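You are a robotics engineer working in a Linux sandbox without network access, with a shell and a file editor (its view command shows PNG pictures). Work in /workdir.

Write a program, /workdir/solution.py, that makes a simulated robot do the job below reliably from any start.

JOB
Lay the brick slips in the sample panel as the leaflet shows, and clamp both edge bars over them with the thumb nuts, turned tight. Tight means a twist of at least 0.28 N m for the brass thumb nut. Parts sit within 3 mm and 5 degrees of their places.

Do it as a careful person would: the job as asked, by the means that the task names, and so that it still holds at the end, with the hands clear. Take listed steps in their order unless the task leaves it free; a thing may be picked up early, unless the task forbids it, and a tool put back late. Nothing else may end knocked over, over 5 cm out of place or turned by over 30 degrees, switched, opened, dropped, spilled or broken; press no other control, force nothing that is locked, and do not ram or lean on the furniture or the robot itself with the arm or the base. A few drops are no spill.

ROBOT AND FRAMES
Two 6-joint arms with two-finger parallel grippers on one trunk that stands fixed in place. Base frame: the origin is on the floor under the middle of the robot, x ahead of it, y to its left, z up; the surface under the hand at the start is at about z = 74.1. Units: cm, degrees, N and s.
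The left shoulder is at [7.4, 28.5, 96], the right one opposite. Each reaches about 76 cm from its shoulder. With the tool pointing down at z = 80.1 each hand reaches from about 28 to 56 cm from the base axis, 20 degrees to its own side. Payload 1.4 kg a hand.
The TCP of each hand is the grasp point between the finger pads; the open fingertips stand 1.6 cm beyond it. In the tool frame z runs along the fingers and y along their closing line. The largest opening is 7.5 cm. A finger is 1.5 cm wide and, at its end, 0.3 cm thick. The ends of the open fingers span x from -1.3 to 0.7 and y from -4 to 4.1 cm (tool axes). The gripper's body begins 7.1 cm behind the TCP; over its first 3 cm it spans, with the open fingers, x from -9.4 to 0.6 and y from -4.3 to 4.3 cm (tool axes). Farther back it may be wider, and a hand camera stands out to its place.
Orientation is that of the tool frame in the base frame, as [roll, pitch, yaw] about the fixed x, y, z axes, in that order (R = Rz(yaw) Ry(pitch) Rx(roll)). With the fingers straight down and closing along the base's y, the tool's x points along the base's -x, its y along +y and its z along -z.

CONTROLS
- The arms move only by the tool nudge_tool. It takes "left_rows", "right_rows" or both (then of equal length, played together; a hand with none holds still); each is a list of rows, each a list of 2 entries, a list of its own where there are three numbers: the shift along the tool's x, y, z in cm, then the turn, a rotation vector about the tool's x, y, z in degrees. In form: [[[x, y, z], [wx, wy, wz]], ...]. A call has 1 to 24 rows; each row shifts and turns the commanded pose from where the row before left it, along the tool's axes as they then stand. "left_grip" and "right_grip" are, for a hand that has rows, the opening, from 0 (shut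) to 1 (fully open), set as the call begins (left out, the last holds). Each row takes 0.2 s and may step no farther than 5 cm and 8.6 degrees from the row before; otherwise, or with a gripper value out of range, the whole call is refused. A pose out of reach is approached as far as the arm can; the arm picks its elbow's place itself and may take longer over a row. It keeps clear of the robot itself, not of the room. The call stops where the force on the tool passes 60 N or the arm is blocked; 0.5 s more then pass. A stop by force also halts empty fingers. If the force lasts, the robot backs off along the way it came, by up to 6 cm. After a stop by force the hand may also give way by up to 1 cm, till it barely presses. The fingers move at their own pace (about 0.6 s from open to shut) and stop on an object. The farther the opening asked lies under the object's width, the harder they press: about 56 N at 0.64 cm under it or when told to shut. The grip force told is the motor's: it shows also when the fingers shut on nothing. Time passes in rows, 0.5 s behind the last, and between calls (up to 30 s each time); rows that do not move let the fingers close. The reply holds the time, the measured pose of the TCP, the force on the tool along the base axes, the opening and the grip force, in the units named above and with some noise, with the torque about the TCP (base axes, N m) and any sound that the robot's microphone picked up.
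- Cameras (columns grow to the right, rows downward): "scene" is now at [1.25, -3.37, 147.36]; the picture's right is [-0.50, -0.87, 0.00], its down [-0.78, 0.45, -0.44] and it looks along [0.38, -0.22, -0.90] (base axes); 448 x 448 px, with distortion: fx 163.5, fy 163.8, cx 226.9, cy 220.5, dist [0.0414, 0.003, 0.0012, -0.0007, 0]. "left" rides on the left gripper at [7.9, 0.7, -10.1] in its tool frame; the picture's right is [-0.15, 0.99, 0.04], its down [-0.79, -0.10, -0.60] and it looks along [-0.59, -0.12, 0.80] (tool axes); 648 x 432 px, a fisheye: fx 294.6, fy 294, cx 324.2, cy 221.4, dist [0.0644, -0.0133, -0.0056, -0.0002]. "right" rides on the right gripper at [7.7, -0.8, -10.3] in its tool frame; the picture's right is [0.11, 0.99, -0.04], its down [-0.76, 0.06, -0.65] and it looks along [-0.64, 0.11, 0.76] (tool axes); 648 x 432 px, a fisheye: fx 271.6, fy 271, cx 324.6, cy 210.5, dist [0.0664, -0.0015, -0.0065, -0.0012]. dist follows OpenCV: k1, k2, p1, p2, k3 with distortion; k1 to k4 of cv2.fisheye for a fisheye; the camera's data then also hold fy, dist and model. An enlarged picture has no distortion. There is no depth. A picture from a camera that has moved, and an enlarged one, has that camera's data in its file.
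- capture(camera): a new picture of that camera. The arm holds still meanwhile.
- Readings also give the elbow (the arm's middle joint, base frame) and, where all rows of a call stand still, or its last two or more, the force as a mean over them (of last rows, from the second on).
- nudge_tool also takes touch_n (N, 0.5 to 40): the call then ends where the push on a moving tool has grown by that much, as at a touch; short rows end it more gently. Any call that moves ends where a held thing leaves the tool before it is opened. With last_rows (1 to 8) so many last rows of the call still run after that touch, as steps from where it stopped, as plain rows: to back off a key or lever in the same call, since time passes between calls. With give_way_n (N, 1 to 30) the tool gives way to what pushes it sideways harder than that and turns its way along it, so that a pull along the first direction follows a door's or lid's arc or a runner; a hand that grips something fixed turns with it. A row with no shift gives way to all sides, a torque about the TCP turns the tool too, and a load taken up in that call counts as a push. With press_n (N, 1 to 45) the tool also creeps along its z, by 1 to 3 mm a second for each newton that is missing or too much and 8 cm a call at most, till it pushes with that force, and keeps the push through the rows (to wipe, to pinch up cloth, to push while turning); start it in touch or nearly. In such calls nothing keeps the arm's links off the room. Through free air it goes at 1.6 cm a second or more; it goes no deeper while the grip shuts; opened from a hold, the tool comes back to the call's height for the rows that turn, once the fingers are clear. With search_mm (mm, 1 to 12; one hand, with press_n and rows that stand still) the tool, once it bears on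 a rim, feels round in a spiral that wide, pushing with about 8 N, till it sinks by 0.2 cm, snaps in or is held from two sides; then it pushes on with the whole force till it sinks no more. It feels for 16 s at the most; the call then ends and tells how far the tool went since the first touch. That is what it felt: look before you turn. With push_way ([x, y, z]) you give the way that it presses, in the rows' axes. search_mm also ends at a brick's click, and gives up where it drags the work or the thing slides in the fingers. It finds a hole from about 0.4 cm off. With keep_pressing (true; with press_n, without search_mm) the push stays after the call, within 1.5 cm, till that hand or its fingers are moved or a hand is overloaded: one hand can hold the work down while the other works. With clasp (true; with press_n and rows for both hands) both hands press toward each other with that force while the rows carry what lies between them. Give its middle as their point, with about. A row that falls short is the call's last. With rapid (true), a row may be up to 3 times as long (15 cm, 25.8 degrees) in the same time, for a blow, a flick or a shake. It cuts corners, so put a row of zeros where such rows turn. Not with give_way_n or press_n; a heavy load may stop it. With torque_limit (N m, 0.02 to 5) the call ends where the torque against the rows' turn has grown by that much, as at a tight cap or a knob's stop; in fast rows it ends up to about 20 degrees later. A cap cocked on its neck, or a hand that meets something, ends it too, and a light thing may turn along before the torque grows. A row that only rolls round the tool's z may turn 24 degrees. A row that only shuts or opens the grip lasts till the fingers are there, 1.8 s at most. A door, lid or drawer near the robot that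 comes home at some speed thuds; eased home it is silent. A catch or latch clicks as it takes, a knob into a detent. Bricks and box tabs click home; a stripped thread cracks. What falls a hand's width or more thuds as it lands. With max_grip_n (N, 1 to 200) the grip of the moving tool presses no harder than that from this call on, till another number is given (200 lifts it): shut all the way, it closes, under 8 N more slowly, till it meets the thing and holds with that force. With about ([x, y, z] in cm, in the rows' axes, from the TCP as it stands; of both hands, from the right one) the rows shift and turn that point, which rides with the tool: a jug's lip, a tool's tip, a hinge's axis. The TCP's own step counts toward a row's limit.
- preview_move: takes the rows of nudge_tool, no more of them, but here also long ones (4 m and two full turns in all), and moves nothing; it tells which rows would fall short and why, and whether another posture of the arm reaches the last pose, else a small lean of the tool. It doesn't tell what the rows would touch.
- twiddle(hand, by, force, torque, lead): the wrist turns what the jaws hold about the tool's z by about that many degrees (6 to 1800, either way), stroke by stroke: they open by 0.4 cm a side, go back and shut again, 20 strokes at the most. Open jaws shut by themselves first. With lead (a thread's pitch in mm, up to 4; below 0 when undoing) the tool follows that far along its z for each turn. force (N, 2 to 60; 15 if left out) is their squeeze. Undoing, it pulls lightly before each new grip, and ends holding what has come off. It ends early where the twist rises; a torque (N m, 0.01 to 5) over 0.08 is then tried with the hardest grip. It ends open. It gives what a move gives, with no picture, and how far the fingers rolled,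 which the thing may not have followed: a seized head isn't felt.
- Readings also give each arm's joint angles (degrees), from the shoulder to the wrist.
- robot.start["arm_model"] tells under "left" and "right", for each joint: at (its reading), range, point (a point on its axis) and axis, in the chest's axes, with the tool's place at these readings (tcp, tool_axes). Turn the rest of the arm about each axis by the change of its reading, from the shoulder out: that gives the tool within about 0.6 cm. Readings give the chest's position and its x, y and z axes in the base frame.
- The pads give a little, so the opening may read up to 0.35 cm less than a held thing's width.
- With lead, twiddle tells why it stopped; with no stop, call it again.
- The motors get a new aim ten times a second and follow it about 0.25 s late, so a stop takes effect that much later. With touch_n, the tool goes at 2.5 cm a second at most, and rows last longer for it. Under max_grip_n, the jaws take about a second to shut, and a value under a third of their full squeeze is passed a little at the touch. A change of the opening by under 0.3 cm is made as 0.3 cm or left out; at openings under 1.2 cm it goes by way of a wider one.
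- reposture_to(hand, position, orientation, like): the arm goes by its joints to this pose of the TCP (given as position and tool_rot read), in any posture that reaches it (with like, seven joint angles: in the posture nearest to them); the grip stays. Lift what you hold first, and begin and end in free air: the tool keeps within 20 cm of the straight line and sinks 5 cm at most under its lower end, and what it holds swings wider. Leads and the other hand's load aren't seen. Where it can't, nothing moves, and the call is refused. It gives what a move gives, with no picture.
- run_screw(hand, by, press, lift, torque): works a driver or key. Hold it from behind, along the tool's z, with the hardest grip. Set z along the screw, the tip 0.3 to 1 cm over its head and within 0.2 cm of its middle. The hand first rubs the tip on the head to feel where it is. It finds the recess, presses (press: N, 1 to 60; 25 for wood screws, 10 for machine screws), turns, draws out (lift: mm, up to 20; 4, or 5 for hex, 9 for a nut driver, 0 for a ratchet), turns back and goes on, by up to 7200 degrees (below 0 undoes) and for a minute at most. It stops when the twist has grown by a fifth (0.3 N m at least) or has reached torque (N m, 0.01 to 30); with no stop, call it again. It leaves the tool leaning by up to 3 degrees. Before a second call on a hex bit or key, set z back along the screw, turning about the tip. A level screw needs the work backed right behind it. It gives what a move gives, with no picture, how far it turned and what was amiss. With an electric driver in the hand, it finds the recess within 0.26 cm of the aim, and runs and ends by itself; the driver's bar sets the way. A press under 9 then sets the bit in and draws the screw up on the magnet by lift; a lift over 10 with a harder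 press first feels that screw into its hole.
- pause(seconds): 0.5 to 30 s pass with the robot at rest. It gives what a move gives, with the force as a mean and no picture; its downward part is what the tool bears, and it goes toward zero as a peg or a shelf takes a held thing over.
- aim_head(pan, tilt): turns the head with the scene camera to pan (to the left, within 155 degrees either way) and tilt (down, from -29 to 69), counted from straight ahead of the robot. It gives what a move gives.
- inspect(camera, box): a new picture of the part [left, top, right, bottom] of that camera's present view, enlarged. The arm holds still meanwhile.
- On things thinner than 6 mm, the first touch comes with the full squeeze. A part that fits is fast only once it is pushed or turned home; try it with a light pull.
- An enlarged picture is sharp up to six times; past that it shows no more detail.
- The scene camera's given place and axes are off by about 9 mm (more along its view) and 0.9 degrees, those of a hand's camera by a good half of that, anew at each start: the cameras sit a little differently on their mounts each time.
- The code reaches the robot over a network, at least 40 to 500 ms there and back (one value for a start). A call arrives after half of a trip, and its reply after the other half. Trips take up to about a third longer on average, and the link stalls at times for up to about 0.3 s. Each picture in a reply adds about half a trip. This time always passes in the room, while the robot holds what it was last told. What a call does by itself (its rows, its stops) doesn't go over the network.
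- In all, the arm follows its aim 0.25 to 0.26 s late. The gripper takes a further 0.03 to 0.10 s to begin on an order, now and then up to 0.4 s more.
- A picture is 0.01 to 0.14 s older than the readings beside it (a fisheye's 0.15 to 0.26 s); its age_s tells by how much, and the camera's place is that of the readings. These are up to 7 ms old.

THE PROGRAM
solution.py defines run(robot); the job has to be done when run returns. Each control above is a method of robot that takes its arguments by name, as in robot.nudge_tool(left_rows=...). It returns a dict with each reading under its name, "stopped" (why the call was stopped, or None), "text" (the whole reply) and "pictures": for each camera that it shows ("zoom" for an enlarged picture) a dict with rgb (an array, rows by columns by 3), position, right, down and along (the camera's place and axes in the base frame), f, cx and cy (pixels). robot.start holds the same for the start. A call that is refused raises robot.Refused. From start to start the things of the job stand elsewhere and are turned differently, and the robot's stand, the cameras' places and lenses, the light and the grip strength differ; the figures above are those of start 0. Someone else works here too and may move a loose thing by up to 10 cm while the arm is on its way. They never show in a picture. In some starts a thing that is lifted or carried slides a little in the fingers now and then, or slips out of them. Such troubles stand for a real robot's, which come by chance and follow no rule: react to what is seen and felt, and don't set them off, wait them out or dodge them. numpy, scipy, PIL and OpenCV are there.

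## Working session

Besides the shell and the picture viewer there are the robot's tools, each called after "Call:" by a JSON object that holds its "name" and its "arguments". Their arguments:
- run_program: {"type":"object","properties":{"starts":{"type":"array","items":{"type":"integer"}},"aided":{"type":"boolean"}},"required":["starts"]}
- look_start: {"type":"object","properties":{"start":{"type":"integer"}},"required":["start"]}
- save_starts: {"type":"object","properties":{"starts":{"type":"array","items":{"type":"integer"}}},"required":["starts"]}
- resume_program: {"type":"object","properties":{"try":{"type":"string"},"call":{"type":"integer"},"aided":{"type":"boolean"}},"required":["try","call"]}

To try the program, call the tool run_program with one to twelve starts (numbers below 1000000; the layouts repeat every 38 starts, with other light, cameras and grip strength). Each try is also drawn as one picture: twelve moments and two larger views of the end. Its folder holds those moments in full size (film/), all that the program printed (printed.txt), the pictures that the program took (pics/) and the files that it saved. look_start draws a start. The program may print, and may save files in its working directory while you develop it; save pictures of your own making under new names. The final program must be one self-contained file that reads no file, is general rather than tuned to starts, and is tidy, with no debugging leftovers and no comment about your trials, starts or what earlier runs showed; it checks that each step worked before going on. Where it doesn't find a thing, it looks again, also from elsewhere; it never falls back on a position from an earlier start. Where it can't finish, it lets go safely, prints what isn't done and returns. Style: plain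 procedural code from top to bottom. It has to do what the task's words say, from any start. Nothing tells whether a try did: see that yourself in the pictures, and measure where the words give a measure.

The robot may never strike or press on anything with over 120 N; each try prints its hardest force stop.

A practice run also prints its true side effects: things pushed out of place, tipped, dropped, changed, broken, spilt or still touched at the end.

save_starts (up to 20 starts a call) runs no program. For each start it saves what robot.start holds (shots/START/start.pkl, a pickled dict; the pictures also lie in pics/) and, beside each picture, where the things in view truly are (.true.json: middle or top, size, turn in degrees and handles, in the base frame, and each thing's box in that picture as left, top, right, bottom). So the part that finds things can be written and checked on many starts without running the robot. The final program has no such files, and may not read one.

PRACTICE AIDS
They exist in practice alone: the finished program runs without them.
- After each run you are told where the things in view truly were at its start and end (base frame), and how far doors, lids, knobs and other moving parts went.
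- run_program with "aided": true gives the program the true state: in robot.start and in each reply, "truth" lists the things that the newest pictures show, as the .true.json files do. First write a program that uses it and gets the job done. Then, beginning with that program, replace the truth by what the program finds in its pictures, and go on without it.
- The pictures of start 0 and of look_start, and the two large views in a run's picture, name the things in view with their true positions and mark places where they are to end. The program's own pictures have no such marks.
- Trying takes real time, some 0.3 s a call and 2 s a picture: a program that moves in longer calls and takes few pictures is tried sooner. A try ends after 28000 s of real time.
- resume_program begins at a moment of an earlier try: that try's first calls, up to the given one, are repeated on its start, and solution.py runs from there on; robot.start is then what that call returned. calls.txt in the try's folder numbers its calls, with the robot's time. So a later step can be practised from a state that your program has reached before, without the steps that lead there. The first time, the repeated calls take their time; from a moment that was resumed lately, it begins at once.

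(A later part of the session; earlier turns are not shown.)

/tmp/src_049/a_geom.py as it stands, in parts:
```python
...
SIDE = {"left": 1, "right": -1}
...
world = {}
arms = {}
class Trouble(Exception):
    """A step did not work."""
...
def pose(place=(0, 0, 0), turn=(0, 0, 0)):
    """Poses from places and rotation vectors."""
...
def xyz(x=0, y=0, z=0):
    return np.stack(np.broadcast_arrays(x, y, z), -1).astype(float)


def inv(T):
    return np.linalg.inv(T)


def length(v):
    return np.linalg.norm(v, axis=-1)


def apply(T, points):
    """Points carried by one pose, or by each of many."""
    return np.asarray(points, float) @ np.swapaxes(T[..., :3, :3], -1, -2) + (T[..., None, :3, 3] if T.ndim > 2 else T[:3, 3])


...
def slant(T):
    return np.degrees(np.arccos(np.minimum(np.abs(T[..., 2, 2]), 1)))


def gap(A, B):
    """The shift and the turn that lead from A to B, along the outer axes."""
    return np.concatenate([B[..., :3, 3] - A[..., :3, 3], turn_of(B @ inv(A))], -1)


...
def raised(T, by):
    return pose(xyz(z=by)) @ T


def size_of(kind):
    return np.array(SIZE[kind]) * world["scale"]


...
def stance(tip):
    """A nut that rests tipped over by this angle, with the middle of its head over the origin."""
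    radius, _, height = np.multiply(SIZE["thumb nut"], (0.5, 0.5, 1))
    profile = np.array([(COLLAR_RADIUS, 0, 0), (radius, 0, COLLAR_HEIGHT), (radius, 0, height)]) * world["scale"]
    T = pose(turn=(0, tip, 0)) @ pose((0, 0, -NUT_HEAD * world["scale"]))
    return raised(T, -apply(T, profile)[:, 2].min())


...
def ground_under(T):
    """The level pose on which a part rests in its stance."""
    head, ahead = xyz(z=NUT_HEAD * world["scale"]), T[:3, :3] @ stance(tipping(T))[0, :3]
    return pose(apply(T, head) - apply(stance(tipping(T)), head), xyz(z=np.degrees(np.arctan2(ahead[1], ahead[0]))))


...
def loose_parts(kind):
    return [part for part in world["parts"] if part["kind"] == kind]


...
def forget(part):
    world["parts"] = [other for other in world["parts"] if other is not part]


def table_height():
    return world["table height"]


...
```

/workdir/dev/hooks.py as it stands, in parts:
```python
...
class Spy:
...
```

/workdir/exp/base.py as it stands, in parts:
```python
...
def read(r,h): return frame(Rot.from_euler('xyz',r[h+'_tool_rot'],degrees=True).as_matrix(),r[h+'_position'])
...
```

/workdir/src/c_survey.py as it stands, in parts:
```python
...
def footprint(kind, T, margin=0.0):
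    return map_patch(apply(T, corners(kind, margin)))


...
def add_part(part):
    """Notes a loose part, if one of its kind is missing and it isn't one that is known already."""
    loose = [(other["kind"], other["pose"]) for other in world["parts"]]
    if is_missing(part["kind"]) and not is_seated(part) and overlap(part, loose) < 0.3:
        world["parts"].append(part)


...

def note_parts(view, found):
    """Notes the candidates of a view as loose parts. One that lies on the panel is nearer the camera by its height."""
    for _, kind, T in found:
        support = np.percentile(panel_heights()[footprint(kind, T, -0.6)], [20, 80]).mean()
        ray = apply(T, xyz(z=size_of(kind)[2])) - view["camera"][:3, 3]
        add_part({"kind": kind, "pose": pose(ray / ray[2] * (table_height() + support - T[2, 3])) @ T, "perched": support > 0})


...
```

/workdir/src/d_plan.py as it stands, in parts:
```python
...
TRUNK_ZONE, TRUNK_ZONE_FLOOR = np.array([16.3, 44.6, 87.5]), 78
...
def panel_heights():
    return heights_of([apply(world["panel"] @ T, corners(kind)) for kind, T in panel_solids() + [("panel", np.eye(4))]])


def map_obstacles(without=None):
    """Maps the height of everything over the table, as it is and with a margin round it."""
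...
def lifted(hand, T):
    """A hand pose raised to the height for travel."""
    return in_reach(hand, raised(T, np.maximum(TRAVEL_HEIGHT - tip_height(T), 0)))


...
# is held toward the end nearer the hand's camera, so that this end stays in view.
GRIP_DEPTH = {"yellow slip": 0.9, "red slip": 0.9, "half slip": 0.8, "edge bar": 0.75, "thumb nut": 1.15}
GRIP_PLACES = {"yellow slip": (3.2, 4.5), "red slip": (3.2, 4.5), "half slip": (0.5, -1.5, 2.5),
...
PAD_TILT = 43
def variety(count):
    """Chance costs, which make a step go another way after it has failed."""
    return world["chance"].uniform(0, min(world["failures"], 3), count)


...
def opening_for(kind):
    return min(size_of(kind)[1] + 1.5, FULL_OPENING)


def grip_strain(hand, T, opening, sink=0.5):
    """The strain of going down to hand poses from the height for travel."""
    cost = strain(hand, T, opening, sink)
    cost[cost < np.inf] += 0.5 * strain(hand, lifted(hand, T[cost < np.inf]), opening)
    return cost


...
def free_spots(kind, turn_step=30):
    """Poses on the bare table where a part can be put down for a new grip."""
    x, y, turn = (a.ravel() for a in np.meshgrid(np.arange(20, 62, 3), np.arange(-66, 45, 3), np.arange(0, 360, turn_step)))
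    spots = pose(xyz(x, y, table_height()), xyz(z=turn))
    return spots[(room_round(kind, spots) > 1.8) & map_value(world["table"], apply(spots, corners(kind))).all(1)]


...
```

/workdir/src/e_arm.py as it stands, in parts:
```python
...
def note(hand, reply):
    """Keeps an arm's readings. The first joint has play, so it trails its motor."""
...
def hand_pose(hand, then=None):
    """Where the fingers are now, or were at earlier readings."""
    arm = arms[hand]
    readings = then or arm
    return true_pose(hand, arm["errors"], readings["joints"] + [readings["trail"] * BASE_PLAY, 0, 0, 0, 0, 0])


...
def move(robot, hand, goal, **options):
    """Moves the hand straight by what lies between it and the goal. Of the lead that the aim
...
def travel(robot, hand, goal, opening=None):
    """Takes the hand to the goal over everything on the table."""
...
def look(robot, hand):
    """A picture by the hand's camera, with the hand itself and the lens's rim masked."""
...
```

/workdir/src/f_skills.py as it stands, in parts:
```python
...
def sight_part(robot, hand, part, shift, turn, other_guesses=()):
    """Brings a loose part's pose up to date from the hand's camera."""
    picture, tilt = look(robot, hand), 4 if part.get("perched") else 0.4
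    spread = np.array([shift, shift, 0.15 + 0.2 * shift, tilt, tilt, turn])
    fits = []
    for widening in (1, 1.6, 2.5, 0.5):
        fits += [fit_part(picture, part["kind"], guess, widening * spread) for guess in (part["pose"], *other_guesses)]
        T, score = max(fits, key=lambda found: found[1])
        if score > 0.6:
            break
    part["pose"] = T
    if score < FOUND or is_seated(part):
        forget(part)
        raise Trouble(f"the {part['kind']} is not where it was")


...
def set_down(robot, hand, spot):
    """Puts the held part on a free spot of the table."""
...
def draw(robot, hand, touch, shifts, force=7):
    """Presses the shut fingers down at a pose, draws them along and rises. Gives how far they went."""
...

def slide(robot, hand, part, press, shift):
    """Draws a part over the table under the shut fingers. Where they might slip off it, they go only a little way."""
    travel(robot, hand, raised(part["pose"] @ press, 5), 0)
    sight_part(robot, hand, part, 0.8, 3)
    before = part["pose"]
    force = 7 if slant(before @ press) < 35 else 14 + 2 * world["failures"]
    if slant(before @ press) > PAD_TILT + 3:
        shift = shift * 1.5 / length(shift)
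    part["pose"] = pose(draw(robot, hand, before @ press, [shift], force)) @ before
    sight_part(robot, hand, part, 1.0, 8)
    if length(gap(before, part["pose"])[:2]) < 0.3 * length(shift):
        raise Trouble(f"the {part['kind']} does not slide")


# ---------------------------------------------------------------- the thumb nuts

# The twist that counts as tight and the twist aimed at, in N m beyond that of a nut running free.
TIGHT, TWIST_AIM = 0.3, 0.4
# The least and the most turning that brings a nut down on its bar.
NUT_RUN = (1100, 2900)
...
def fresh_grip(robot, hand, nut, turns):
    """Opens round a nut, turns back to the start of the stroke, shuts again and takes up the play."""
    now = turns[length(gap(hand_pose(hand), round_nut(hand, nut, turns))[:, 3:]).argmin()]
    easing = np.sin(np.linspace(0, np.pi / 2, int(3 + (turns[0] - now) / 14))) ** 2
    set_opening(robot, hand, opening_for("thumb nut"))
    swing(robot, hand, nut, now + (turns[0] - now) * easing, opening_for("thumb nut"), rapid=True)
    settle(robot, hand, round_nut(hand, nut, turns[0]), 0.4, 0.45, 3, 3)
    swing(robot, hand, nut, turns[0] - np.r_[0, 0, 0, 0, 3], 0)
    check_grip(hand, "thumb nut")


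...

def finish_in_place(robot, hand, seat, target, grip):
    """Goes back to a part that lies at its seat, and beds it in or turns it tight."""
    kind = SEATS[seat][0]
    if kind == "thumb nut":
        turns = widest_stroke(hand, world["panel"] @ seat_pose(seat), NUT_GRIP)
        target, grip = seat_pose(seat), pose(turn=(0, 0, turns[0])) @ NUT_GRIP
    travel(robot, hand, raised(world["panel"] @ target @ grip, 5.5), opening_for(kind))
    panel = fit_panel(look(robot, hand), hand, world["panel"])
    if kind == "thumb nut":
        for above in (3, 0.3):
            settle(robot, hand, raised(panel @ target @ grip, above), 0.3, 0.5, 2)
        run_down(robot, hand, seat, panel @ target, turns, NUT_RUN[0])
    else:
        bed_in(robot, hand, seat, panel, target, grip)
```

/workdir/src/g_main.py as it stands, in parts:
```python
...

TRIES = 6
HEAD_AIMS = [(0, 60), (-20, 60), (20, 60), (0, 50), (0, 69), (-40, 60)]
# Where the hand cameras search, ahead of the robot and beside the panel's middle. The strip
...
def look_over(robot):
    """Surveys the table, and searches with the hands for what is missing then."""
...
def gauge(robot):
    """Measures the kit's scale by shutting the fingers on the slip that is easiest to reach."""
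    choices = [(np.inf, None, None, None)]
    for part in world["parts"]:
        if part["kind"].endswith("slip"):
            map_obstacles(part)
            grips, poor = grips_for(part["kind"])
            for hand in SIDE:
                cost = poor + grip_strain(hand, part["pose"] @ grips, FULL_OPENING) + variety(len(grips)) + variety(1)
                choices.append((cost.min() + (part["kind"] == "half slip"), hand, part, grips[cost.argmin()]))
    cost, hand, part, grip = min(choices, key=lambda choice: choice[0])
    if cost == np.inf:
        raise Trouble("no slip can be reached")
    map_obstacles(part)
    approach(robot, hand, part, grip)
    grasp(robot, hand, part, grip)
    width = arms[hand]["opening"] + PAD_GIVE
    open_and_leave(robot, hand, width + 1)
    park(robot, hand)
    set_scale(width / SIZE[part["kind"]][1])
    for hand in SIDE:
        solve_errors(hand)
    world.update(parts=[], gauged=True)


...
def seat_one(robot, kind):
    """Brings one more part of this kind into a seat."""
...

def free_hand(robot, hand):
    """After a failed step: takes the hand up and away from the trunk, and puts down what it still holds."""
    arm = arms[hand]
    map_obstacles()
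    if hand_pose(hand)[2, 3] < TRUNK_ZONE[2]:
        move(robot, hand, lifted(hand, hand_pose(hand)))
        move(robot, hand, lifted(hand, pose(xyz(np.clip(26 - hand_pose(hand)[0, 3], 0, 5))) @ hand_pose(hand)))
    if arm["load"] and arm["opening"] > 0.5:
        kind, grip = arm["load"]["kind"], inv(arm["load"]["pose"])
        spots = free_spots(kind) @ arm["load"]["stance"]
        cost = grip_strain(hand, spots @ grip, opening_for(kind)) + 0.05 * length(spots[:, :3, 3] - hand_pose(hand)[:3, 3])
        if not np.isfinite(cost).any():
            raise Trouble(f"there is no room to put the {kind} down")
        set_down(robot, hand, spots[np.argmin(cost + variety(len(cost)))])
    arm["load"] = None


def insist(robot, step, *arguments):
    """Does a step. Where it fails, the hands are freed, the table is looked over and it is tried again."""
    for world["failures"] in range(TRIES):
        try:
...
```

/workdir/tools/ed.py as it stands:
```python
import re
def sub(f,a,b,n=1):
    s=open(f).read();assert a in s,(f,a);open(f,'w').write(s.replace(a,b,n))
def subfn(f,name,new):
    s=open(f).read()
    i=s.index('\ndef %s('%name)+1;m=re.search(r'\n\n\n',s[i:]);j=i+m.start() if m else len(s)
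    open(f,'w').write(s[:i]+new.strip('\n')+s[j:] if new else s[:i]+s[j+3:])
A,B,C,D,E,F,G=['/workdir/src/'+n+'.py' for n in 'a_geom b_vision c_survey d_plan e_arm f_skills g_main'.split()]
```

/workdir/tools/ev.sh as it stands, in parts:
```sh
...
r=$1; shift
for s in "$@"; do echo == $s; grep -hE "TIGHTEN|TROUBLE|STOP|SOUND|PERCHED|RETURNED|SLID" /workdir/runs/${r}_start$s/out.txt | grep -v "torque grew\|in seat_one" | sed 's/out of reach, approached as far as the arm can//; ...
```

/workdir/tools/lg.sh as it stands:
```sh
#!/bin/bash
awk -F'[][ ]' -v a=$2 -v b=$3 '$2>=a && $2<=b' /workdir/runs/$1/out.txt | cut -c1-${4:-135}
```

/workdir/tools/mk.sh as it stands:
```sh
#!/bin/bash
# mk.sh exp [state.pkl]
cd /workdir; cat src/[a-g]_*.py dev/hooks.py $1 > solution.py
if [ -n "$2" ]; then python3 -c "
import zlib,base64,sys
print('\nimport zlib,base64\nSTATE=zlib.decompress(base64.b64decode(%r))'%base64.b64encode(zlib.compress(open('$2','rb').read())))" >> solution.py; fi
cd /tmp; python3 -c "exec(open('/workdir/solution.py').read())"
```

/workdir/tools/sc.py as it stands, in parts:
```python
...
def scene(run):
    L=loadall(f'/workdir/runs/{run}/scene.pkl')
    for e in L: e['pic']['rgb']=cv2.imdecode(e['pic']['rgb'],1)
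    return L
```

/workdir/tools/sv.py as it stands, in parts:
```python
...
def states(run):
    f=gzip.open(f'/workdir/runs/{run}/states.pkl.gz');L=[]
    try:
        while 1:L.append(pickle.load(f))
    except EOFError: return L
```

```bash
cd /workdir && tools/lg.sh 056_start60 574 592 260 | sed 's/; the commanded.*//'
```

```text
[574 t1105]   swing True 1 18 [-0.15  0.04 -0.26 -0.58 -0.1  -0.49] Tz 0.02 2.55 [-10.0, 5.2, 0.2]
[576 t1111]   swing True 1 162 [-0.07 -0.04 -0.3  -0.4  -0.16 -0.47] Tz -0.05 4.14 [10.2, -4.4, -0.5]
[577 t1113]   swing True 1 159 [-0.09  0.   -0.24 -0.56 -0.59  0.53] Tz -0.02 2.55 [-0.4, -0.5, 0.4]
[578 t1119]   swing True 1 18 [-0.06  0.09 -0.25 -0.56 -0.2   0.01] Tz 0.09 2.55 [11.3, -6.9, 0.2]
[580 t1125]   swing True 1 162 [ 0.01  0.12 -0.23 -0.43 -0.25 -0.47] Tz -0.01 4.14 [9.9, -3.8, -2.5]
[581 t1127]   swing True 1 159 [ 0.    0.12 -0.29 -0.49 -0.41  0.88] Tz 0.0 2.49 [-2.3, -0.3, -0.3]
[582 t1131] STOP nudge_tool stopped in row 15 (left hand): the torque grew by the amount asked
[582 t1131]   swing False 1 18 [-0.18 -0.14 -0.33 -0.67 -0.14 61.32] Tz 0.0 2.49 [0.0, 0.9, -0.2]
[584 t1136] STOP nudge_tool stopped in row 7 (left hand): the force on the tool passed its limit at 60 N (the readings are from after the stop)
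[584 t1136]   swing False 1 162 [ -1.08   0.17  -0.48  -0.38   1.36 -45.77] Tz 0.02 4.09 [-6.6, 1.8, 0.2]
[585 t1138]   move [ 0.42  0.16  0.82  0.27 -0.52 -0.02] lead [0.36 0.14 0.87] [3.8, -1.7, -0.3]
[586 t1139]   move [ 0.09 -0.22  0.2  -0.71  0.02  0.26] lead [ 0.45 -0.08  0.81] [-8.3, 2.9, 1.0]
[586 t1139]   settle True 2 [ 0.09 -0.22  0.2  -0.71  0.02  0.26]
[587 t1141]   swing True 1 159 [ 0.    0.12 -0.27  0.55  0.03  1.02] Tz 0.43 2.49 [-13.8, 6.9, 2.6]
[588 t1142]   swing True 1 157 [ 0.02  0.13 -0.25  0.66  0.22  1.22] Tz 0.39 2.49 [-9.2, 4.6, 2.7]
[589 t1143]   swing True 1 154 [ 0.04  0.13 -0.25  0.68  0.2   2.52] Tz 0.45 2.52 [-7.3, 4.0, 2.7]
[590 t1144]   swing True 1 152 [ 0.05  0.12 -0.26  0.64  0.24  2.52] Tz 0.6 2.52 [-13.5, 3.5, 1.3]
[590 t1144] TIGHTEN True 8 0.06 0.6
[592 t1148]   move [ 0.29  0.06  0.59 -0.36 -0.94  0.29] lead [ 0.43 -0.01  1.12] [3.3, -1.7, -2.0]
[592 t1148] SCREWED left 10 79
```

```bash
cd /workdir && for x in "054_start101 293" "051_start27 290" "051_start36 264" "049_start19 292"; do set -- $x; echo == $x; grep -B9 -A8 "fit#$2 " runs/$1/out.txt | cut -c1-140; done
```

```text
== 054_start101 293
[439 t701]   move [ 0.04 -0.02 -0.04  0.01  0.22  0.2 ] lead [ 0.08 -0.04 -0.03] [0.3, -1.0, 1.7]
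[440 t701]    fit#289 fit_part 0.71 [0.03 0.04 0.01 0.   0.01 0.03]
[441 t703]   move [-0.01  0.03  0.04  0.26 -0.02 -0.09] lead [0.07 0.   0.02] [0.1, -0.8, 1.4]
[443 t707]   move [ 0.31  0.37  0.82  1.02 -0.82 -0.09] lead [0.35 0.35 0.87] [0.0, -0.3, -4.5]
[444 t707]    fit#290 fit_part 0.71 [-0.    0.    0.   -0.   -0.14  0.02]
[444 t707]    fit#291 fit_part 0.71 [-0.01  0.    0.01 -0.02 -0.08  0.05]
[444 t707] PICKED right edge bar 4 vs plan [ 0.01  0.    0.06 -0.01 -0.3  -0.23] open 3.98 4.033333333333333
[445 t712]   travel right 1 [ 42.58 -43.27  81.93] [-19.  40.  84.  52.  88. -11.]
[446 t712]    fit#292 fit_part 0.32 [ 0.   -0.   -0.   -0.    2.29 -0.01]
[446 t712]    fit#293 fit_part 0.63 [ 0.11  0.   -0.41 -0.    0.47 -0.01]
[446 t712]    fit#294 fit_panel 0.77 [ 0.06  0.07  0.22 -0.22 -0.17 -0.  ]
[447 t714]   move [-0.03 -0.14  0.06 -0.46  0.05 -0.26] lead [-0.02 -0.14  0.07] [-1.8, 1.8, -0.6]
[447 t714]   settle True 1 [-0.03 -0.14  0.62 -0.46  0.05 -0.26]
[448 t715]   move [-0.05 -0.04  0.07 -0.15  0.02 -0.06] lead [-0.07 -0.18  0.15] [-0.9, 0.0, -0.8]
[449 t715]    fit#295 fit_part 0.60 [ 0.   -0.   -0.   -0.   -0.    0.01]
[449 t715]    fit#296 fit_panel 0.80 [ 0.03 -0.05  0.01  0.06 -0.23 -0.04]
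[450 t716]   move [ 0.12  0.05  0.22 -0.2  -0.25  0.09] lead [ 0.05 -0.13  0.38] [-3.4, 2.5, -2.4]
[451 t717]   move [-0.02  0.05  0.03  0.07  0.13  0.57] lead [-0.03 -0.26  0.4 ] [2.0, -1.3, -3.3]
== 051_start27 290
[452 t752]   move [-0.07  0.12 -0.04 -0.09  0.14 -0.38] lead [-0.21  0.18 -0.02] [-0.5, -0.9, 2.3]
[453 t752]    fit#286 fit_part 0.67 [-0.01  0.06  0.02 -0.03 -0.05  0.22]
[454 t754]   move [-0.17  0.01 -0.01  0.27 -0.11  0.23] lead [-0.16  0.07 -0.03] [0.5, 0.7, 2.4]
[456 t757]   move [ 0.25  0.38  1.33  1.39 -0.78 -0.08] lead [0.05 0.64 1.41] [0.2, -0.1, -5.1]
[457 t757]    fit#287 fit_part 0.61 [ 0.    0.    0.    0.   -0.4  -0.04]
[457 t757]    fit#288 fit_part 0.64 [-0.01  0.    0.08  0.02 -0.06 -0.12]
[457 t757] PICKED right edge bar 4 vs plan [ 0.07 -0.    0.16  0.25 -0.55  0.02] open 3.89 3.946666666666666
[459 t764]   travel right 2 [ 37.71 -42.15  82.93] [-19.  30. 100.  48.  89. -15.]
[460 t764]    fit#289 fit_part 0.19 [-0.   -0.   -0.   -0.    2.18 -0.02]
[460 t764]    fit#290 fit_part 0.61 [ 0.11  0.01 -0.4  -0.07  0.44 -0.38]
[460 t764]    fit#291 fit_panel 0.62 [-0.04 -0.02  0.    0.13  0.01 -0.08]
[461 t766]   move [-0.06 -0.07  0.26 -0.42 -0.18 -0.01] lead [-0.08 -0.16  0.26] [3.0, -1.5, -2.6]
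[461 t766]   settle True 1 [-0.06 -0.07  0.57 -0.42 -0.18 -0.01]
[462 t767]   move [-0.06  0.06 -0.19  0.2   0.38 -0.07] lead [-0.15 -0.11  0.07] [-3.2, 0.5, 0.7]
[463 t767]    fit#292 fit_part 0.60 [ 0.   -0.   -0.   -0.    0.03  0.  ]
[463 t767]    fit#293 fit_panel 0.62 [ 0.05  0.04  0.03  0.21 -0.21 -0.08]
[463 t767]   lined 2 [0.01 0.03 0.16 0.14 0.01 0.15] true [-0.02  0.08  0.23  1.  ]
[464 t768]   move [ 0.11 -0.06 -0.13 -0.11  0.05 -0.02] lead [-0.02 -0.13 -0.06] [-1.5, 0.8, -0.4]
== 051_start36 264
[394 t677]   move [-0.22 -0.09 -0.1  -0.21  0.27 -0.07] lead [-0.17 -0.12 -0.1 ] [1.7, 0.3, 1.8]
[395 t677]    fit#260 fit_part 0.74 [ 0.1  -0.01  0.02  0.02 -0.07  0.12]
[396 t679]   move [-0.1   0.06 -0.02 -0.03  0.02  0.45] lead [-0.24 -0.07 -0.11] [0.1, -1.8, 1.3]
[398 t683]   move [ 0.46  0.36  0.72  1.01 -0.8  -0.01] lead [0.2  0.31 0.64] [0.0, 0.0, -4.7]
[399 t683]    fit#261 fit_part 0.69 [-0.    0.    0.    0.   -0.18 -0.03]
[399 t683]    fit#262 fit_part 0.72 [-0.02  0.01  0.04  0.04 -0.06 -0.09]
[399 t683] PICKED right edge bar 4 vs plan [ 0.02  0.01  0.03  0.06 -0.03  0.36] open 3.62 3.6799999999999997
[400 t688]   travel right 1 [ 45.94 -39.17  83.91] [-11.  42.  81.  54.  90. -11.]
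[401 t688]    fit#263 fit_part 0.36 [ 0.   -0.   -0.   -0.   -0.18 -0.02]
[401 t688]    fit#264 fit_part 0.67 [ 0.02  0.01 -0.38 -0.09  0.61 -0.03]
[401 t688]    fit#265 fit_panel 0.64 [-0.09  0.21 -0.04 -0.57  0.19  0.35]
[402 t690]   move [ 0.12 -0.07  0.13 -0.14 -0.14 -0.11] lead [ 0.13 -0.06  0.15] [-0.8, 0.4, -1.1]
[402 t690]   settle True 1 [ 0.12 -0.07  0.11 -0.14 -0.14 -0.11]
[403 t691]   move [-0.19  0.02 -0.1  -0.04  0.05 -0.07] lead [-0.06 -0.08  0.05] [-0.6, 1.7, 0.5]
[404 t691]    fit#266 fit_part 0.69 [-0.    0.    0.   -0.   -0.07 -0.01]
[404 t691]    fit#267 fit_panel 0.63 [ 0.19 -0.03 -0.01 -0.09 -0.03 -0.21]
[405 t692]   move [ 0.04  0.08  0.19 -0.17  0.03  0.19] lead [-0.    0.05  0.25] [3.6, -0.2, -0.9]
[406 t693]   move [ 0.07  0.11  0.01  0.13 -0.08  0.16] lead [ 0.02 -0.04  0.26] [-1.7, 0.9, -1.9]
== 049_start19 292
[455 t725]   move [-0.03  0.08 -0.12  0.28 -0.09  0.09] lead [ 0.    0.02 -0.09] [0.7, 0.0, 1.8]
[456 t725]    fit#288 fit_part 0.70 [ 0.01  0.05  0.02 -0.02 -0.03 -0.07]
[457 t727]   move [ 0.11  0.2   0.08  0.13  0.12 -0.07] lead [ 0.13  0.19 -0.  ] [-2.4, -3.0, 3.0]
[459 t731]   move [ 0.23  0.2   0.42  0.76 -0.66 -0.08] lead [0.33 0.49 0.48] [1.7, 0.0, -3.3]
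[460 t731]    fit#289 fit_part 0.65 [ 0.    0.    0.   -0.   -0.06 -0.01]
[460 t731]    fit#290 fit_part 0.66 [ 0.01  0.01 -0.   -0.01 -0.04 -0.  ]
[460 t731] PICKED right edge bar 6 vs plan [ 0.24  0.    0.14  0.11 -0.28 -0.14] open 3.55 3.613333333333333
[461 t736]   travel right 1 [ 43.44 -41.76  82.01] [-12.  40.  86.  50.  92. -13.]
[462 t736]    fit#291 fit_part 0.26 [-0.    0.   -0.   -0.    3.04 -0.01]
[462 t736]    fit#292 fit_part 0.67 [ 0.01  0.   -0.4  -0.02  0.88  0.04]
[462 t736]    fit#293 fit_panel 0.67 [-0.19  0.08 -0.17 -0.47  0.14  0.32]
[463 t737]   move [ 0.04 -0.05  0.29 -0.26 -0.45  0.08] lead [ 0.05 -0.05  0.31] [4.0, -0.3, -2.2]
[463 t737]   settle True 1 [ 0.04 -0.05  0.31 -0.26 -0.45  0.08]
[464 t738]   move [ 0.06  0.07 -0.02  0.01  0.37 -0.12] lead [0.1  0.02 0.27] [-5.8, 1.0, -0.8]
[465 t738]    fit#294 fit_part 0.63 [-0.    0.   -0.   -0.   -0.01  0.  ]
[465 t738]    fit#295 fit_panel 0.59 [-0.1  -0.1   0.06  0.37 -0.26  0.1 ]
[466 t740]   move [ 0.15  0.12  0.16 -0.08 -0.15  0.56] lead [ 0.2  -0.03  0.43] [4.9, -2.6, -3.7]
[467 t740]   move [-0.03 -0.06 -0.1  -0.1  -0.03 -0.24] lead [ 0.16 -0.1   0.33] [0.9, 0.3, -1.8]
```

```bash
cd /workdir && python3 - <<'E'
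exec(open('tools/ed.py').read())
sub(F,'''    """Brings a loose part's pose up to date from the hand's camera."""
    picture, tilt = look(robot, hand), 4 if part.get("perched") else 0.4
''','''    """Brings a loose part's pose up to date from the hand's camera. On the panel it may lie aslant."""
    picture, tilt = look(robot, hand), 0.4
    if part.get("perched") and part["kind"] != "thumb nut":
        tilt, other_guesses = 4, ground_under(part["pose"]) @ pose(xyz(z=(0.7, -0.7, 0.7)), xyz((-25, 0, 25)))
''')
sub(F,'int(3 + (turns[0] - now) / 14)','int(5 + (turns[0] - now) / 14)')
sub(C,'''def note_parts(view, found):''','''def support_under(kind, T):
    """How high the panel holds a part that lies there."""
    return np.percentile(panel_heights()[footprint(kind, T, -0.6)], [20, 80]).mean()


def note_drop(kind, T):
    """Notes a part under the pose where it left the fingers. The next survey checks that."""
    level, support = ground_under(T), support_under(kind, T)
    add_part({"kind": kind, "pose": raised(level, table_height() + support - level[2, 3]), "perched": support > 0})


def note_parts(view, found):''')
sub(C,'''        support = np.percentile(panel_heights()[footprint(kind, T, -0.6)], [20, 80]).mean()
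        ray = apply(T, xyz(z=size_of(kind)[2])) - view["camera"][:3, 3]
''','''        support, ray = support_under(kind, T), apply(T, xyz(z=size_of(kind)[2])) - view["camera"][:3, 3]
''')
sub(D,'"edge bar": 0.75,','"edge bar": 0.87,')
sub(G,'TRIES = 6','TRIES = 8')
sub(G,'(0, 69), (-40, 60)]','(0, 69), (-40, 60), (40, 60), (-20, 45)]')
sub(G,'''    if cost == np.inf:
        raise Trouble(f"no {kind} can be reached")
    map_obstacles(part)
    park_all''','''    if cost == np.inf:
        for part in parts:
            forget(part)
        raise Trouble(f"no {kind} can be reached")
    map_obstacles(part)
    park_all''')
sub(G,'''    forget(part)
    map_obstacles()
    grips, poor''','''    map_obstacles(part)
    grips, poor''')
sub(G,'''    finish_in_place(robot, hand, seat, target, grip)
''','''    finish_in_place(robot, hand, seat, target, grip)
    forget(part)
''')
subfn(G,'free_hand','''
def free_hand(robot, hand):
    """After a failed step: takes the hand up and away from the trunk, and puts down what it still holds."""
    arm = arms[hand]
    if arm["load"] and arm["opening"] < 0.5:
        if arm["load"]["kind"] != "thumb nut":
            note_drop(arm["load"]["kind"], hand_pose(hand) @ arm["load"]["pose"])
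        arm["load"] = None
    map_obstacles()
    if hand_pose(hand)[2, 3] < TRUNK_ZONE[2]:
        move(robot, hand, lifted(hand, hand_pose(hand)))
        move(robot, hand, lifted(hand, pose(xyz(np.clip(26 - hand_pose(hand)[0, 3], 0, 5))) @ hand_pose(hand)))
    if arm["load"]:
        kind, grip = arm["load"]["kind"], inv(arm["load"]["pose"])
        spots = free_spots(kind) @ arm["load"]["stance"]
        cost = grip_strain(hand, spots @ grip, opening_for(kind)) + 0.05 * length(spots[:, :3, 3] - hand_pose(hand)[:3, 3])
        if not np.isfinite(cost).any():
            raise Trouble(f"there is no room to put the {kind} down")
        set_down(robot, hand, spots[np.argmin(cost + variety(len(cost)))])
''')
E
cat > exp/w2.py <<'E'

def resume(robot):
    w,a=pickle.loads(STATE);world.clear();world.update(w);arms.update(a)
    for h in SIDE: note(h,robot.start);arms[h].update(aim=arms[h]['read'])
    map_obstacles()
FAIL=[1]
def step(robot):
    if FAIL: FAIL.pop();raise Trouble('dropped')
    seat_one(robot,'edge bar')
def run(robot):
    resume(robot);robot=Spy(robot);robot.start={'pictures':{'scene':world['lens']}}
    forget(loose_parts('edge bar')[0])
    arms['right']['load']={'kind':'edge bar','pose':inv(hand_pose('right'))@pose((45.2,1.7,78.8),(0,0,177)),'score':.6,'stance':stance(0)}
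    insist(robot,step);look_over(robot)
E
cat > tools/st.py <<'E'
import sys,pickle,gzip,json,glob,numpy as np
run,n=sys.argv[1],int(sys.argv[2]);f=gzip.open(f'/workdir/runs/{run}/states.pkl.gz')
while True:
    k,w,a=pickle.load(f)
    if k==n: break
p=json.load(open(sorted(glob.glob(f'/workdir/runs/{run}/pics/*scene.json'))[0]));w['lens']=dict(f=p['f'],cy=p['cy'],rgb=np.zeros((448,448,3),np.uint8))
pickle.dump((w,a),open('/tmp/state.pkl','wb'))
E
python3 tools/st.py 056_start101 453 && tools/mk.sh exp/w2.py /tmp/state.pkl
```

```text
(no output)
```

Call:
{"name": "resume_program", "arguments": {"try": "056_start101", "call": 475, "aided": true}}

```text
start 101: the program ran to its end; ended at 1300 s after 206 calls; force stops 0; side effects: none; picture: runs/057_start101/film.png
truly, at the start (base frame, cm): sample panel middle [44.7, -20.5, 76.5], turned -93.0 degrees; yellow brick slip middle [38.3, 26.3, 74.9], turned 87.0 degrees; yellow brick slip middle [35.9, -50.3, 74.9], turned 3.0 degrees; red brick slip middle [40.6, 10.3, 74.9], turned -1.0 degrees; red brick slip middle [38.6, -62.7, 74.9], turned 1.0 degrees; brown half slip middle [67.2, 7.6, 74.9], turned 138.0 degrees; brown half slip middle [50.6, 27.6, 74.9], turned 114.0 degrees; brown half slip middle [63.7, -54.5, 74.9], turned -90.0 degrees; brown half slip middle [53.3, -53.2, 74.9], turned -169.0 degrees; edge bar middle [30.1, -5.1, 74.6], turned -2.0 degrees; edge bar middle [28.6, -32.7, 74.6], turned -4.0 degrees; brass thumb nut middle [61.9, -7.6, 74.9], turned 124.0 degrees; brass thumb nut middle [59.3, -26.2, 74.9], turned 140.0 degrees
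truly, at the end (base frame, cm): sample panel middle [44.7, -20.5, 76.5], turned -93.0 degrees; yellow brick slip middle [45.3, -9.8, 76.2], turned 87.0 degrees; yellow brick slip middle [44.3, -31.4, 76.2], turned 88.0 degrees; red brick slip middle [37.7, -20.3, 76.2], turned 87.0 degrees; red brick slip middle [51.9, -20.9, 76.2], turned 87.0 degrees; brown half slip middle [52.6, -4.7, 76.2], turned 88.0 degrees; brown half slip middle [38.4, -4.1, 76.2], turned 87.0 degrees; brown half slip middle [36.8, -36.5, 76.2], turned -93.0 degrees; brown half slip middle [51.0, -37.0, 76.2], turned 87.0 degrees; edge bar middle [43.8, -43.0, 77.5], turned -92.0 degrees; edge bar middle [45.8, 1.9, 77.5], turned 87.0 degrees; brass thumb nut middle [61.9, -7.6, 74.9], turned 124.0 degrees; brass thumb nut middle [59.3, -26.2, 74.9], turned 140.0 degrees; cross screwdriver middle [39.9, 59.2, 75.6], turned 38.0 degrees
A step failed: dropped.
A step failed: the edge bar is not seen in its place.
A step failed: the edge bar is not seen in its place.
A step failed: the edge bar is not where it was.
A step failed: the edge bar is not where it was.
A step failed: the arm did not arrive.
A step failed: the edge bar is not where it was.
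```

```bash
cd /workdir && grep -v "move\|travel\|SEARCH\|settle" runs/057_start101/out.txt | sed 's/; the commanded.*//; s/\[0, 1, 2, 3, 4, 5, 6, 7, /[../' | cut -c1-200 | head -110
```

```text
[8 t780] SURVEY [..9] [ 44.18 -20.83  73.6 ] [('t', [58.5, -26.4]), ('t', [61.1, -7.9]), ('e', [45.2, 1.7], 'perched')] 
[11 t793]    fit#0 fit_panel 0.50 [-0.1   0.07  0.19 -0.14  0.09 -0.16]
[12 t793]    fit#1 fit_panel 0.66 [ 0.15  0.02 -0.12  0.22 -0.02  0.07]
[12 t793]    fit#2 fit_part 0.10 [ 0.08 -0.04  0.   -0.    0.01  0.13]
[12 t793] TROUBLE in sight_seated the edge bar is not seen in its place
[12 t793] TROUBLE in return_to the edge bar is not seen in its place
[12 t793] TROUBLE in seat_one the edge bar is not seen in its place
[20 t806] SURVEY [..9] [ 44.18 -20.83  73.6 ] [('t', [58.5, -26.4]), ('t', [61.1, -8.0]), ('e', [45.2, 1.7], 'perched')] 
[23 t819]    fit#3 fit_panel 0.49 [-0.11  0.1   0.16 -0.19  0.03 -0.12]
[24 t819]    fit#4 fit_panel 0.66 [ 0.13  0.01 -0.11  0.21 -0.02  0.07]
[24 t819]    fit#5 fit_part 0.09 [ 0.01  0.04  0.   -0.   -0.    0.18]
[24 t819] TROUBLE in sight_seated the edge bar is not seen in its place
[24 t819] TROUBLE in return_to the edge bar is not seen in its place
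[24 t819] TROUBLE in seat_one the edge bar is not seen in its place
[32 t832] SURVEY [..9] [ 44.18 -20.83  73.6 ] [('t', [58.5, -26.4]), ('t', [61.1, -8.0]), ('e', [45.2, 1.7], 'perched')] 
[32 t832] ADVANCE edge bar
[35 t846]    fit#6 fit_part 0.12 [-1.6   0.07  0.25 -1.21 -3.01 -0.33]
[35 t846]    fit#7 fit_part 0.59 [ -0.28  -0.02   0.46 -13.25  -0.08   0.3 ]
[35 t846]    fit#8 fit_part 0.11 [-1.21  0.4  -0.25 -4.68 -0.14  0.28]
[35 t846]    fit#9 fit_part 0.16 [-1.16  0.53 -0.49 -0.99  7.47 -3.33]
[35 t846]    fit#10 fit_part 0.14 [-2.13  0.13  0.24 -7.86 -5.2  -1.26]
[35 t846]    fit#11 fit_part 0.60 [ -0.26  -0.06   0.52 -13.62  -0.36   0.08]
[35 t846]    fit#12 fit_part 0.11 [-1.12  0.41 -0.37 -3.3  -1.45  0.11]
[35 t846]    fit#13 fit_part 0.08 [-2.42 -0.12 -1.55  6.14 -0.16  0.39]
[35 t846]    fit#14 fit_part 0.20 [ -1.39   0.38   0.98 -36.94  -2.69  -2.57]
[35 t846]    fit#15 fit_part 0.53 [ -0.64   0.01   0.4  -13.07  -0.79  -0.2 ]
[35 t846]    fit#16 fit_part 0.25 [ -2.1    0.57   0.79 -30.07  -0.99  -0.63]
[35 t846]    fit#17 fit_part 0.11 [-4.79  0.14 -1.44 -7.44  1.02 -0.25]
[35 t846]    fit#18 fit_part 0.09 [ 0.14  0.17 -0.1  -0.81 -4.61 -0.85]
[35 t846]    fit#19 fit_part 0.57 [ -0.32   0.09   0.28 -12.14   0.68   0.87]
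[35 t846]    fit#20 fit_part 0.14 [-0.11  0.41 -0.33 -1.82 -1.05  0.19]
[35 t846]    fit#21 fit_part 0.16 [-0.57  0.53 -0.27  4.93 -0.06  0.24]
[35 t846] ADVANCE edge bar
[37 t850]    fit#22 fit_part 0.69 [ 0.29  0.05  0.14 -0.16 -0.18 -0.24]
[37 t850]    fit#23 fit_part 0.45 [  0.15  -0.14  -0.52 -13.71  -1.24  -1.49]
[37 t850]    fit#24 fit_part 0.22 [-0.77  1.63  0.19 -1.47 -0.51 -0.14]
[37 t850]    fit#25 fit_part 0.19 [ 0.94  0.59 -0.35  1.35  1.19  0.22]
[43 t862]   DRAWN [ 1.42  8.36 -0.  ]
[44 t862]    fit#26 fit_part 0.16 [-0.78  1.66  1.09  4.32 -1.13 -6.14]
[44 t862]    fit#27 fit_part 0.12 [ 0.38  0.43  0.17  0.86 -1.53 -3.21]
[44 t862]    fit#28 fit_part 0.07 [-0.34  1.07 -0.02  1.3   1.58  1.16]
[44 t862]    fit#29 fit_part 0.08 [-1.07 -0.09  0.35  1.43  4.92  1.07]
[44 t862]    fit#30 fit_part 0.16 [  0.09   1.4    1.4  -18.25   0.96   5.76]
[44 t862]    fit#31 fit_part 0.14 [-3.25  3.49  0.62  1.61  1.13  3.38]
[44 t862]    fit#32 fit_part 0.14 [ -1.01   2.81   0.34   5.99 -10.36  -8.79]
[44 t862]    fit#33 fit_part 0.15 [-1.31  1.37  0.23  1.03  1.11  0.49]
[44 t862]    fit#34 fit_part 0.20 [ 0.09  1.66  1.35 -3.34  7.17 36.23]
[44 t862]    fit#35 fit_part 0.18 [-0.95  2.14  1.43 -6.1   2.58  8.28]
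[44 t862]    fit#36 fit_part 0.14 [ -2.67   2.93   0.77 -10.77   2.26   2.78]
[44 t862]    fit#37 fit_part 0.15 [-1.27  1.31  0.39  0.44  4.32  1.59]
[44 t862]    fit#38 fit_part 0.08 [-0.13  0.54  0.05  0.51 -2.09  4.31]
[44 t862]    fit#39 fit_part 0.11 [ 0.54  0.32  0.26  0.02 -0.34 -0.9 ]
[44 t862]    fit#40 fit_part 0.07 [ 0.39  1.04  0.1  -0.61  0.61  0.39]
[44 t862]    fit#41 fit_part 0.03 [ 0.21 -0.    0.    0.12  0.31  0.02]
[44 t862] TROUBLE in slide the edge bar is not where it was
[44 t862] TROUBLE in seat_one the edge bar is not where it was
[52 t874] SURVEY [..9] [ 44.18 -20.83  73.6 ] [('t', [58.5, -26.4]), ('t', [61.1, -8.0])] MISSING
[78 t967] ADVANCE edge bar
[83 t988]    fit#42 fit_part 0.35 [ 0.65  1.47  0.92  2.14 -1.27 -0.8 ]
[83 t988]    fit#43 fit_part 0.11 [ 1.82  0.8  -0.18 -3.94 -2.91 -3.83]
[83 t988]    fit#44 fit_part 0.39 [ 1.49  1.55  1.47  2.58 -1.94 -1.03]
[83 t988]    fit#45 fit_part 0.23 [ 1.42  1.62 -0.76  2.98 -0.17 -0.15]
[83 t988]    fit#46 fit_part 0.70 [ 1.34  1.21  1.41 -0.19  0.09 -0.09]
[83 t988]    fit#47 fit_part 0.36 [ 1.83  1.94 -0.3  21.98 -5.23 -4.31]
[83 t988]    fit#48 fit_part 0.71 [ 1.37  1.22  2.09 -0.05  0.36  0.05]
[83 t988]    fit#49 fit_part 0.23 [ 1.43  1.61 -0.78  5.46 -0.08 -0.15]
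[89 t1000]   DRAWN [-0.3 11.6 -0. ]
[90 t1000]    fit#50 fit_part 0.06 [ 0.34  4.58  0.34 -0.01 -0.95 -1.08]
[90 t1000]    fit#51 fit_part 0.04 [ 0.89  3.13  0.7   2.86  0.43 -1.38]
[90 t1000]    fit#52 fit_part 0.05 [ 0.38  4.85  0.6   4.2   0.32 -0.33]
[90 t1000]    fit#53 fit_part 0.05 [-0.35  3.23  0.05  0.37 -0.23 -0.51]
[90 t1000]    fit#54 fit_part 0.08 [ 1.12  4.37  0.43  3.92 -0.53 -0.61]
[90 t1000]    fit#55 fit_part 0.15 [ 0.91  5.89  1.28  4.3  -0.67 -2.4 ]
[90 t1000]    fit#56 fit_part 0.06 [ 0.37  4.81  0.63  4.42 -0.06 -0.68]
[90 t1000]    fit#57 fit_part 0.03 [ 1.11  3.2   0.09  0.24 -6.38 -2.42]
[90 t1000]    fit#58 fit_part 0.06 [ 0.32  4.72  0.08  3.46 -1.45 -1.55]
[90 t1000]    fit#59 fit_part 0.09 [ 0.85  6.18  0.83 14.36  0.31 -0.14]
[90 t1000]    fit#60 fit_part 0.06 [ 0.19  4.44  0.92  7.97 -2.08 -2.17]
[90 t1000]    fit#61 fit_part 0.03 [ 1.06  3.06  0.79 -5.38 -2.05 -1.26]
[90 t1000]    fit#62 fit_part 0.02 [-0.06 -0.34 -0.05 -0.27 -0.47  3.23]
[90 t1000]    fit#63 fit_part 0.02 [-0.19 -0.11 -0.01 -0.   -0.33  2.6 ]
[90 t1000]    fit#64 fit_part 0.02 [-0.27 -0.36 -0.01 -0.25  0.19 -2.07]
[90 t1000]    fit#65 fit_part 0.03 [-0.11  0.66 -0.01 -0.02 -0.72  3.37]
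[90 t1000] TROUBLE in slide the edge bar is not where it was
[90 t1000] TROUBLE in seat_one the edge bar is not where it was
[98 t1013] SURVEY [..9] [ 44.18 -20.83  73.6 ] [('t', [58.5, -26.4]), ('t', [61.1, -7.9])] MISSING
[115 t1074] ADVANCE edge bar
[116 t1081] SOUND right hand out of reach, approached as far as the arm can row 21 (row 21: the arm would meet the robot's body; short by 0.6 cm and 3.0 degrees)
[116 t1081] TROUBLE in slide the arm did not arrive
[116 t1081] TROUBLE in seat_one the arm did not arrive
[124 t1091] SURVEY [..9] [ 44.18 -20.83  73.6 ] [('t', [58.5, -26.4]), ('t', [61.1, -7.9]), ('e', [17.6, -41.9])] 
[124 t1091] ADVANCE edge bar
[126 t1100]    fit#66 fit_part 0.09 [ 0.27 -0.87  0.04  0.   -0.01  3.58]
[126 t1100]    fit#67 fit_part 0.08 [-0.46 -0.91  0.11 -0.01 -0.04  3.01]
[126 t1100]    fit#68 fit_part 0.05 [-0.97  1.73  0.28  0.02  0.09 -4.89]
[126 t1100]    fit#69 fit_part 0.10 [ 0.21 -0.55 -0.04  0.    0.    0.61]
[126 t1100] TROUBLE in slide the edge bar is not where it was
[126 t1100] TROUBLE in seat_one the edge bar is not where it was
[133 t1109] SURVEY [..9] [ 44.18 -20.83  73.6 ] [('t', [58.5, -26.4]), ('t', [61.1, -7.9])] MISSING
[171 t1244] ADVANCE edge bar
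[176 t1264]    fit#70 fit_part 0.60 [-0.53  0.04 -0.09  0.02 -0.75 -0.11]
[176 t1264]    fit#71 fit_part 0.29 [ 0.18 -0.09 -0.3   3.43 -0.32 -0.21]
[176 t1264]    fit#72 fit_part 0.60 [-0.57  0.05  0.57  0.35 -0.7  -0.1 ]
[176 t1264]    fit#73 fit_part 0.32 [ 0.05  0.19 -0.27 -1.24 -1.45  0.53]
[176 t1264]    fit#74 fit_part 0.60 [-0.54  0.04 -0.1   0.08 -0.76 -0.11]
[176 t1264]    fit#75 fit_part 0.55 [-0.56 -0.13 -0.75 23.07 -1.02 -0.42]
[176 t1264]    fit#76 fit_part 0.60 [-0.55  0.05  0.59  0.24 -0.73 -0.11]
[176 t1264]    fit#77 fit_part 0.64 [ -0.45   0.16  -0.83 -23.39  -0.51  -0.01]
[178 t1266]    fit#78 fit_part 0.67 [ 0.17  0.1  -0.01 -1.13  0.42 -0.15]
[178 t1266]    fit#79 fit_part 0.32 [ 0.01 -0.05 -0.21  4.73 -0.37 -0.33]
```

```bash
cd /workdir && python3 - <<'E'
exec(open('tools/ed.py').read())
subfn(F,'slide','''
def slide(robot, hand, part, press, shift):
    """Draws a part over the table under the shut fingers, if it lies as expected. Where they might
    slip off it, they go only a little way."""
    expected = part["pose"]
    travel(robot, hand, raised(expected @ press, 5), 0)
    sight_part(robot, hand, part, 0.8, 3)
    before = part["pose"]
    if length(gap(expected, before)[3:]) > 15:
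        return
    force = 7 if slant(before @ press) < 35 else 14 + 2 * world["failures"]
    if slant(before @ press) > PAD_TILT + 3:
        shift = shift * 1.5 / length(shift)
    drawn = dict(part, pose=pose(draw(robot, hand, before @ press, [shift], force)) @ before)
    sight_part(robot, hand, drawn, 1.0, 8)
    part["pose"] = drawn["pose"]
    if length(gap(before, part["pose"])[:2]) < 0.3 * length(shift):
        raise Trouble(f"the {part['kind']} does not slide")
''')
E
tools/mk.sh exp/w2.py /tmp/state.pkl
```

```text
(no output)
```

Call:
{"name": "resume_program", "arguments": {"try": "056_start101", "call": 475, "aided": true}}

```text
start 101: the program ran to its end; ended at 925 s after 88 calls; force stops 0; side effects: none; picture: runs/058_start101/film.png
truly, at the start (base frame, cm): sample panel middle [44.7, -20.5, 76.5], turned -93.0 degrees; yellow brick slip middle [38.3, 26.3, 74.9], turned 87.0 degrees; yellow brick slip middle [35.9, -50.3, 74.9], turned 3.0 degrees; red brick slip middle [40.6, 10.3, 74.9], turned -1.0 degrees; red brick slip middle [38.6, -62.7, 74.9], turned 1.0 degrees; brown half slip middle [67.2, 7.6, 74.9], turned 138.0 degrees; brown half slip middle [50.6, 27.6, 74.9], turned 114.0 degrees; brown half slip middle [63.7, -54.5, 74.9], turned -90.0 degrees; brown half slip middle [53.3, -53.2, 74.9], turned -169.0 degrees; edge bar middle [30.1, -5.1, 74.6], turned -2.0 degrees; edge bar middle [28.6, -32.7, 74.6], turned -4.0 degrees; brass thumb nut middle [61.9, -7.6, 74.9], turned 124.0 degrees; brass thumb nut middle [59.3, -26.2, 74.9], turned 140.0 degrees
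truly, at the end (base frame, cm): sample panel middle [44.7, -20.5, 76.5], turned -93.0 degrees; yellow brick slip middle [45.3, -9.8, 76.2], turned 87.0 degrees; yellow brick slip middle [44.3, -31.4, 76.2], turned 88.0 degrees; red brick slip middle [37.7, -20.3, 76.2], turned 87.0 degrees; red brick slip middle [51.9, -20.9, 76.2], turned 87.0 degrees; brown half slip middle [52.6, -4.7, 76.2], turned 88.0 degrees; brown half slip middle [38.4, -4.1, 76.2], turned 87.0 degrees; brown half slip middle [36.8, -36.5, 76.2], turned -93.0 degrees; brown half slip middle [51.0, -37.0, 76.2], turned 87.0 degrees; edge bar middle [43.8, -43.0, 77.5], turned -92.0 degrees; edge bar middle [45.7, 2.0, 77.5], turned 87.0 degrees; brass thumb nut middle [61.9, -7.6, 74.9], turned 124.0 degrees; brass thumb nut middle [59.3, -26.2, 74.9], turned 140.0 degrees; cross screwdriver middle [39.9, 59.2, 75.6], turned 38.0 degrees
A step failed: dropped.
A step failed: the edge bar is not seen in its place.
A step failed: the edge bar is not seen in its place.
A step failed: the edge bar is not where it was.
```

```bash
cd /workdir && ls && ls src tools exp dev && wc -l src/*.py && cat tools/mk.sh
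```

```text
dev
exp
layouts.txt
pics
runs
shots
solution.py
src
start0
tools
dev:
hooks.py
nutcases.pkl
nutm.py

exp:
a1.py
base.py
d1.py
e1.py
e2.py
e3.py
e4.py
peek.py
s1.py
s2.py
s3.py
s4.py
t18.py
u.py
w1.py
w2.py
x0.py
x1.py
x2.py
x3.py
x4.py
x5.py
x6.py
x7.py
x8.py
x9.py

src:
a_geom.py
b_vision.py
c_survey.py
d_plan.py
e_arm.py
f_skills.py
g_main.py

tools:
cases.py
ed.py
ev.sh
final.py
fits.py
fr.py
fz.py
jumps.py
lg.sh
mk.sh
mont.py
nut2.py
nutt.py
replay.py
sc.py
simplan.py
srch.py
st.py
sv.py
svall.py
truth.py
tw.py
v0.py
v1.py
  230 src/a_geom.py
  285 src/b_vision.py
  275 src/c_survey.py
  336 src/d_plan.py
  173 src/e_arm.py
  379 src/f_skills.py
  230 src/g_main.py
 1908 total
#!/bin/bash
# mk.sh exp [state.pkl]
cd /workdir; cat src/[a-g]_*.py dev/hooks.py $1 > solution.py
if [ -n "$2" ]; then python3 -c "
import zlib,base64,sys
print('\nimport zlib,base64\nSTATE=zlib.decompress(base64.b64decode(%r))'%base64.b64encode(zlib.compress(open('$2','rb').read())))" >> solution.py; fi
cd /tmp; python3 -c "exec(open('/workdir/solution.py').read())"
```

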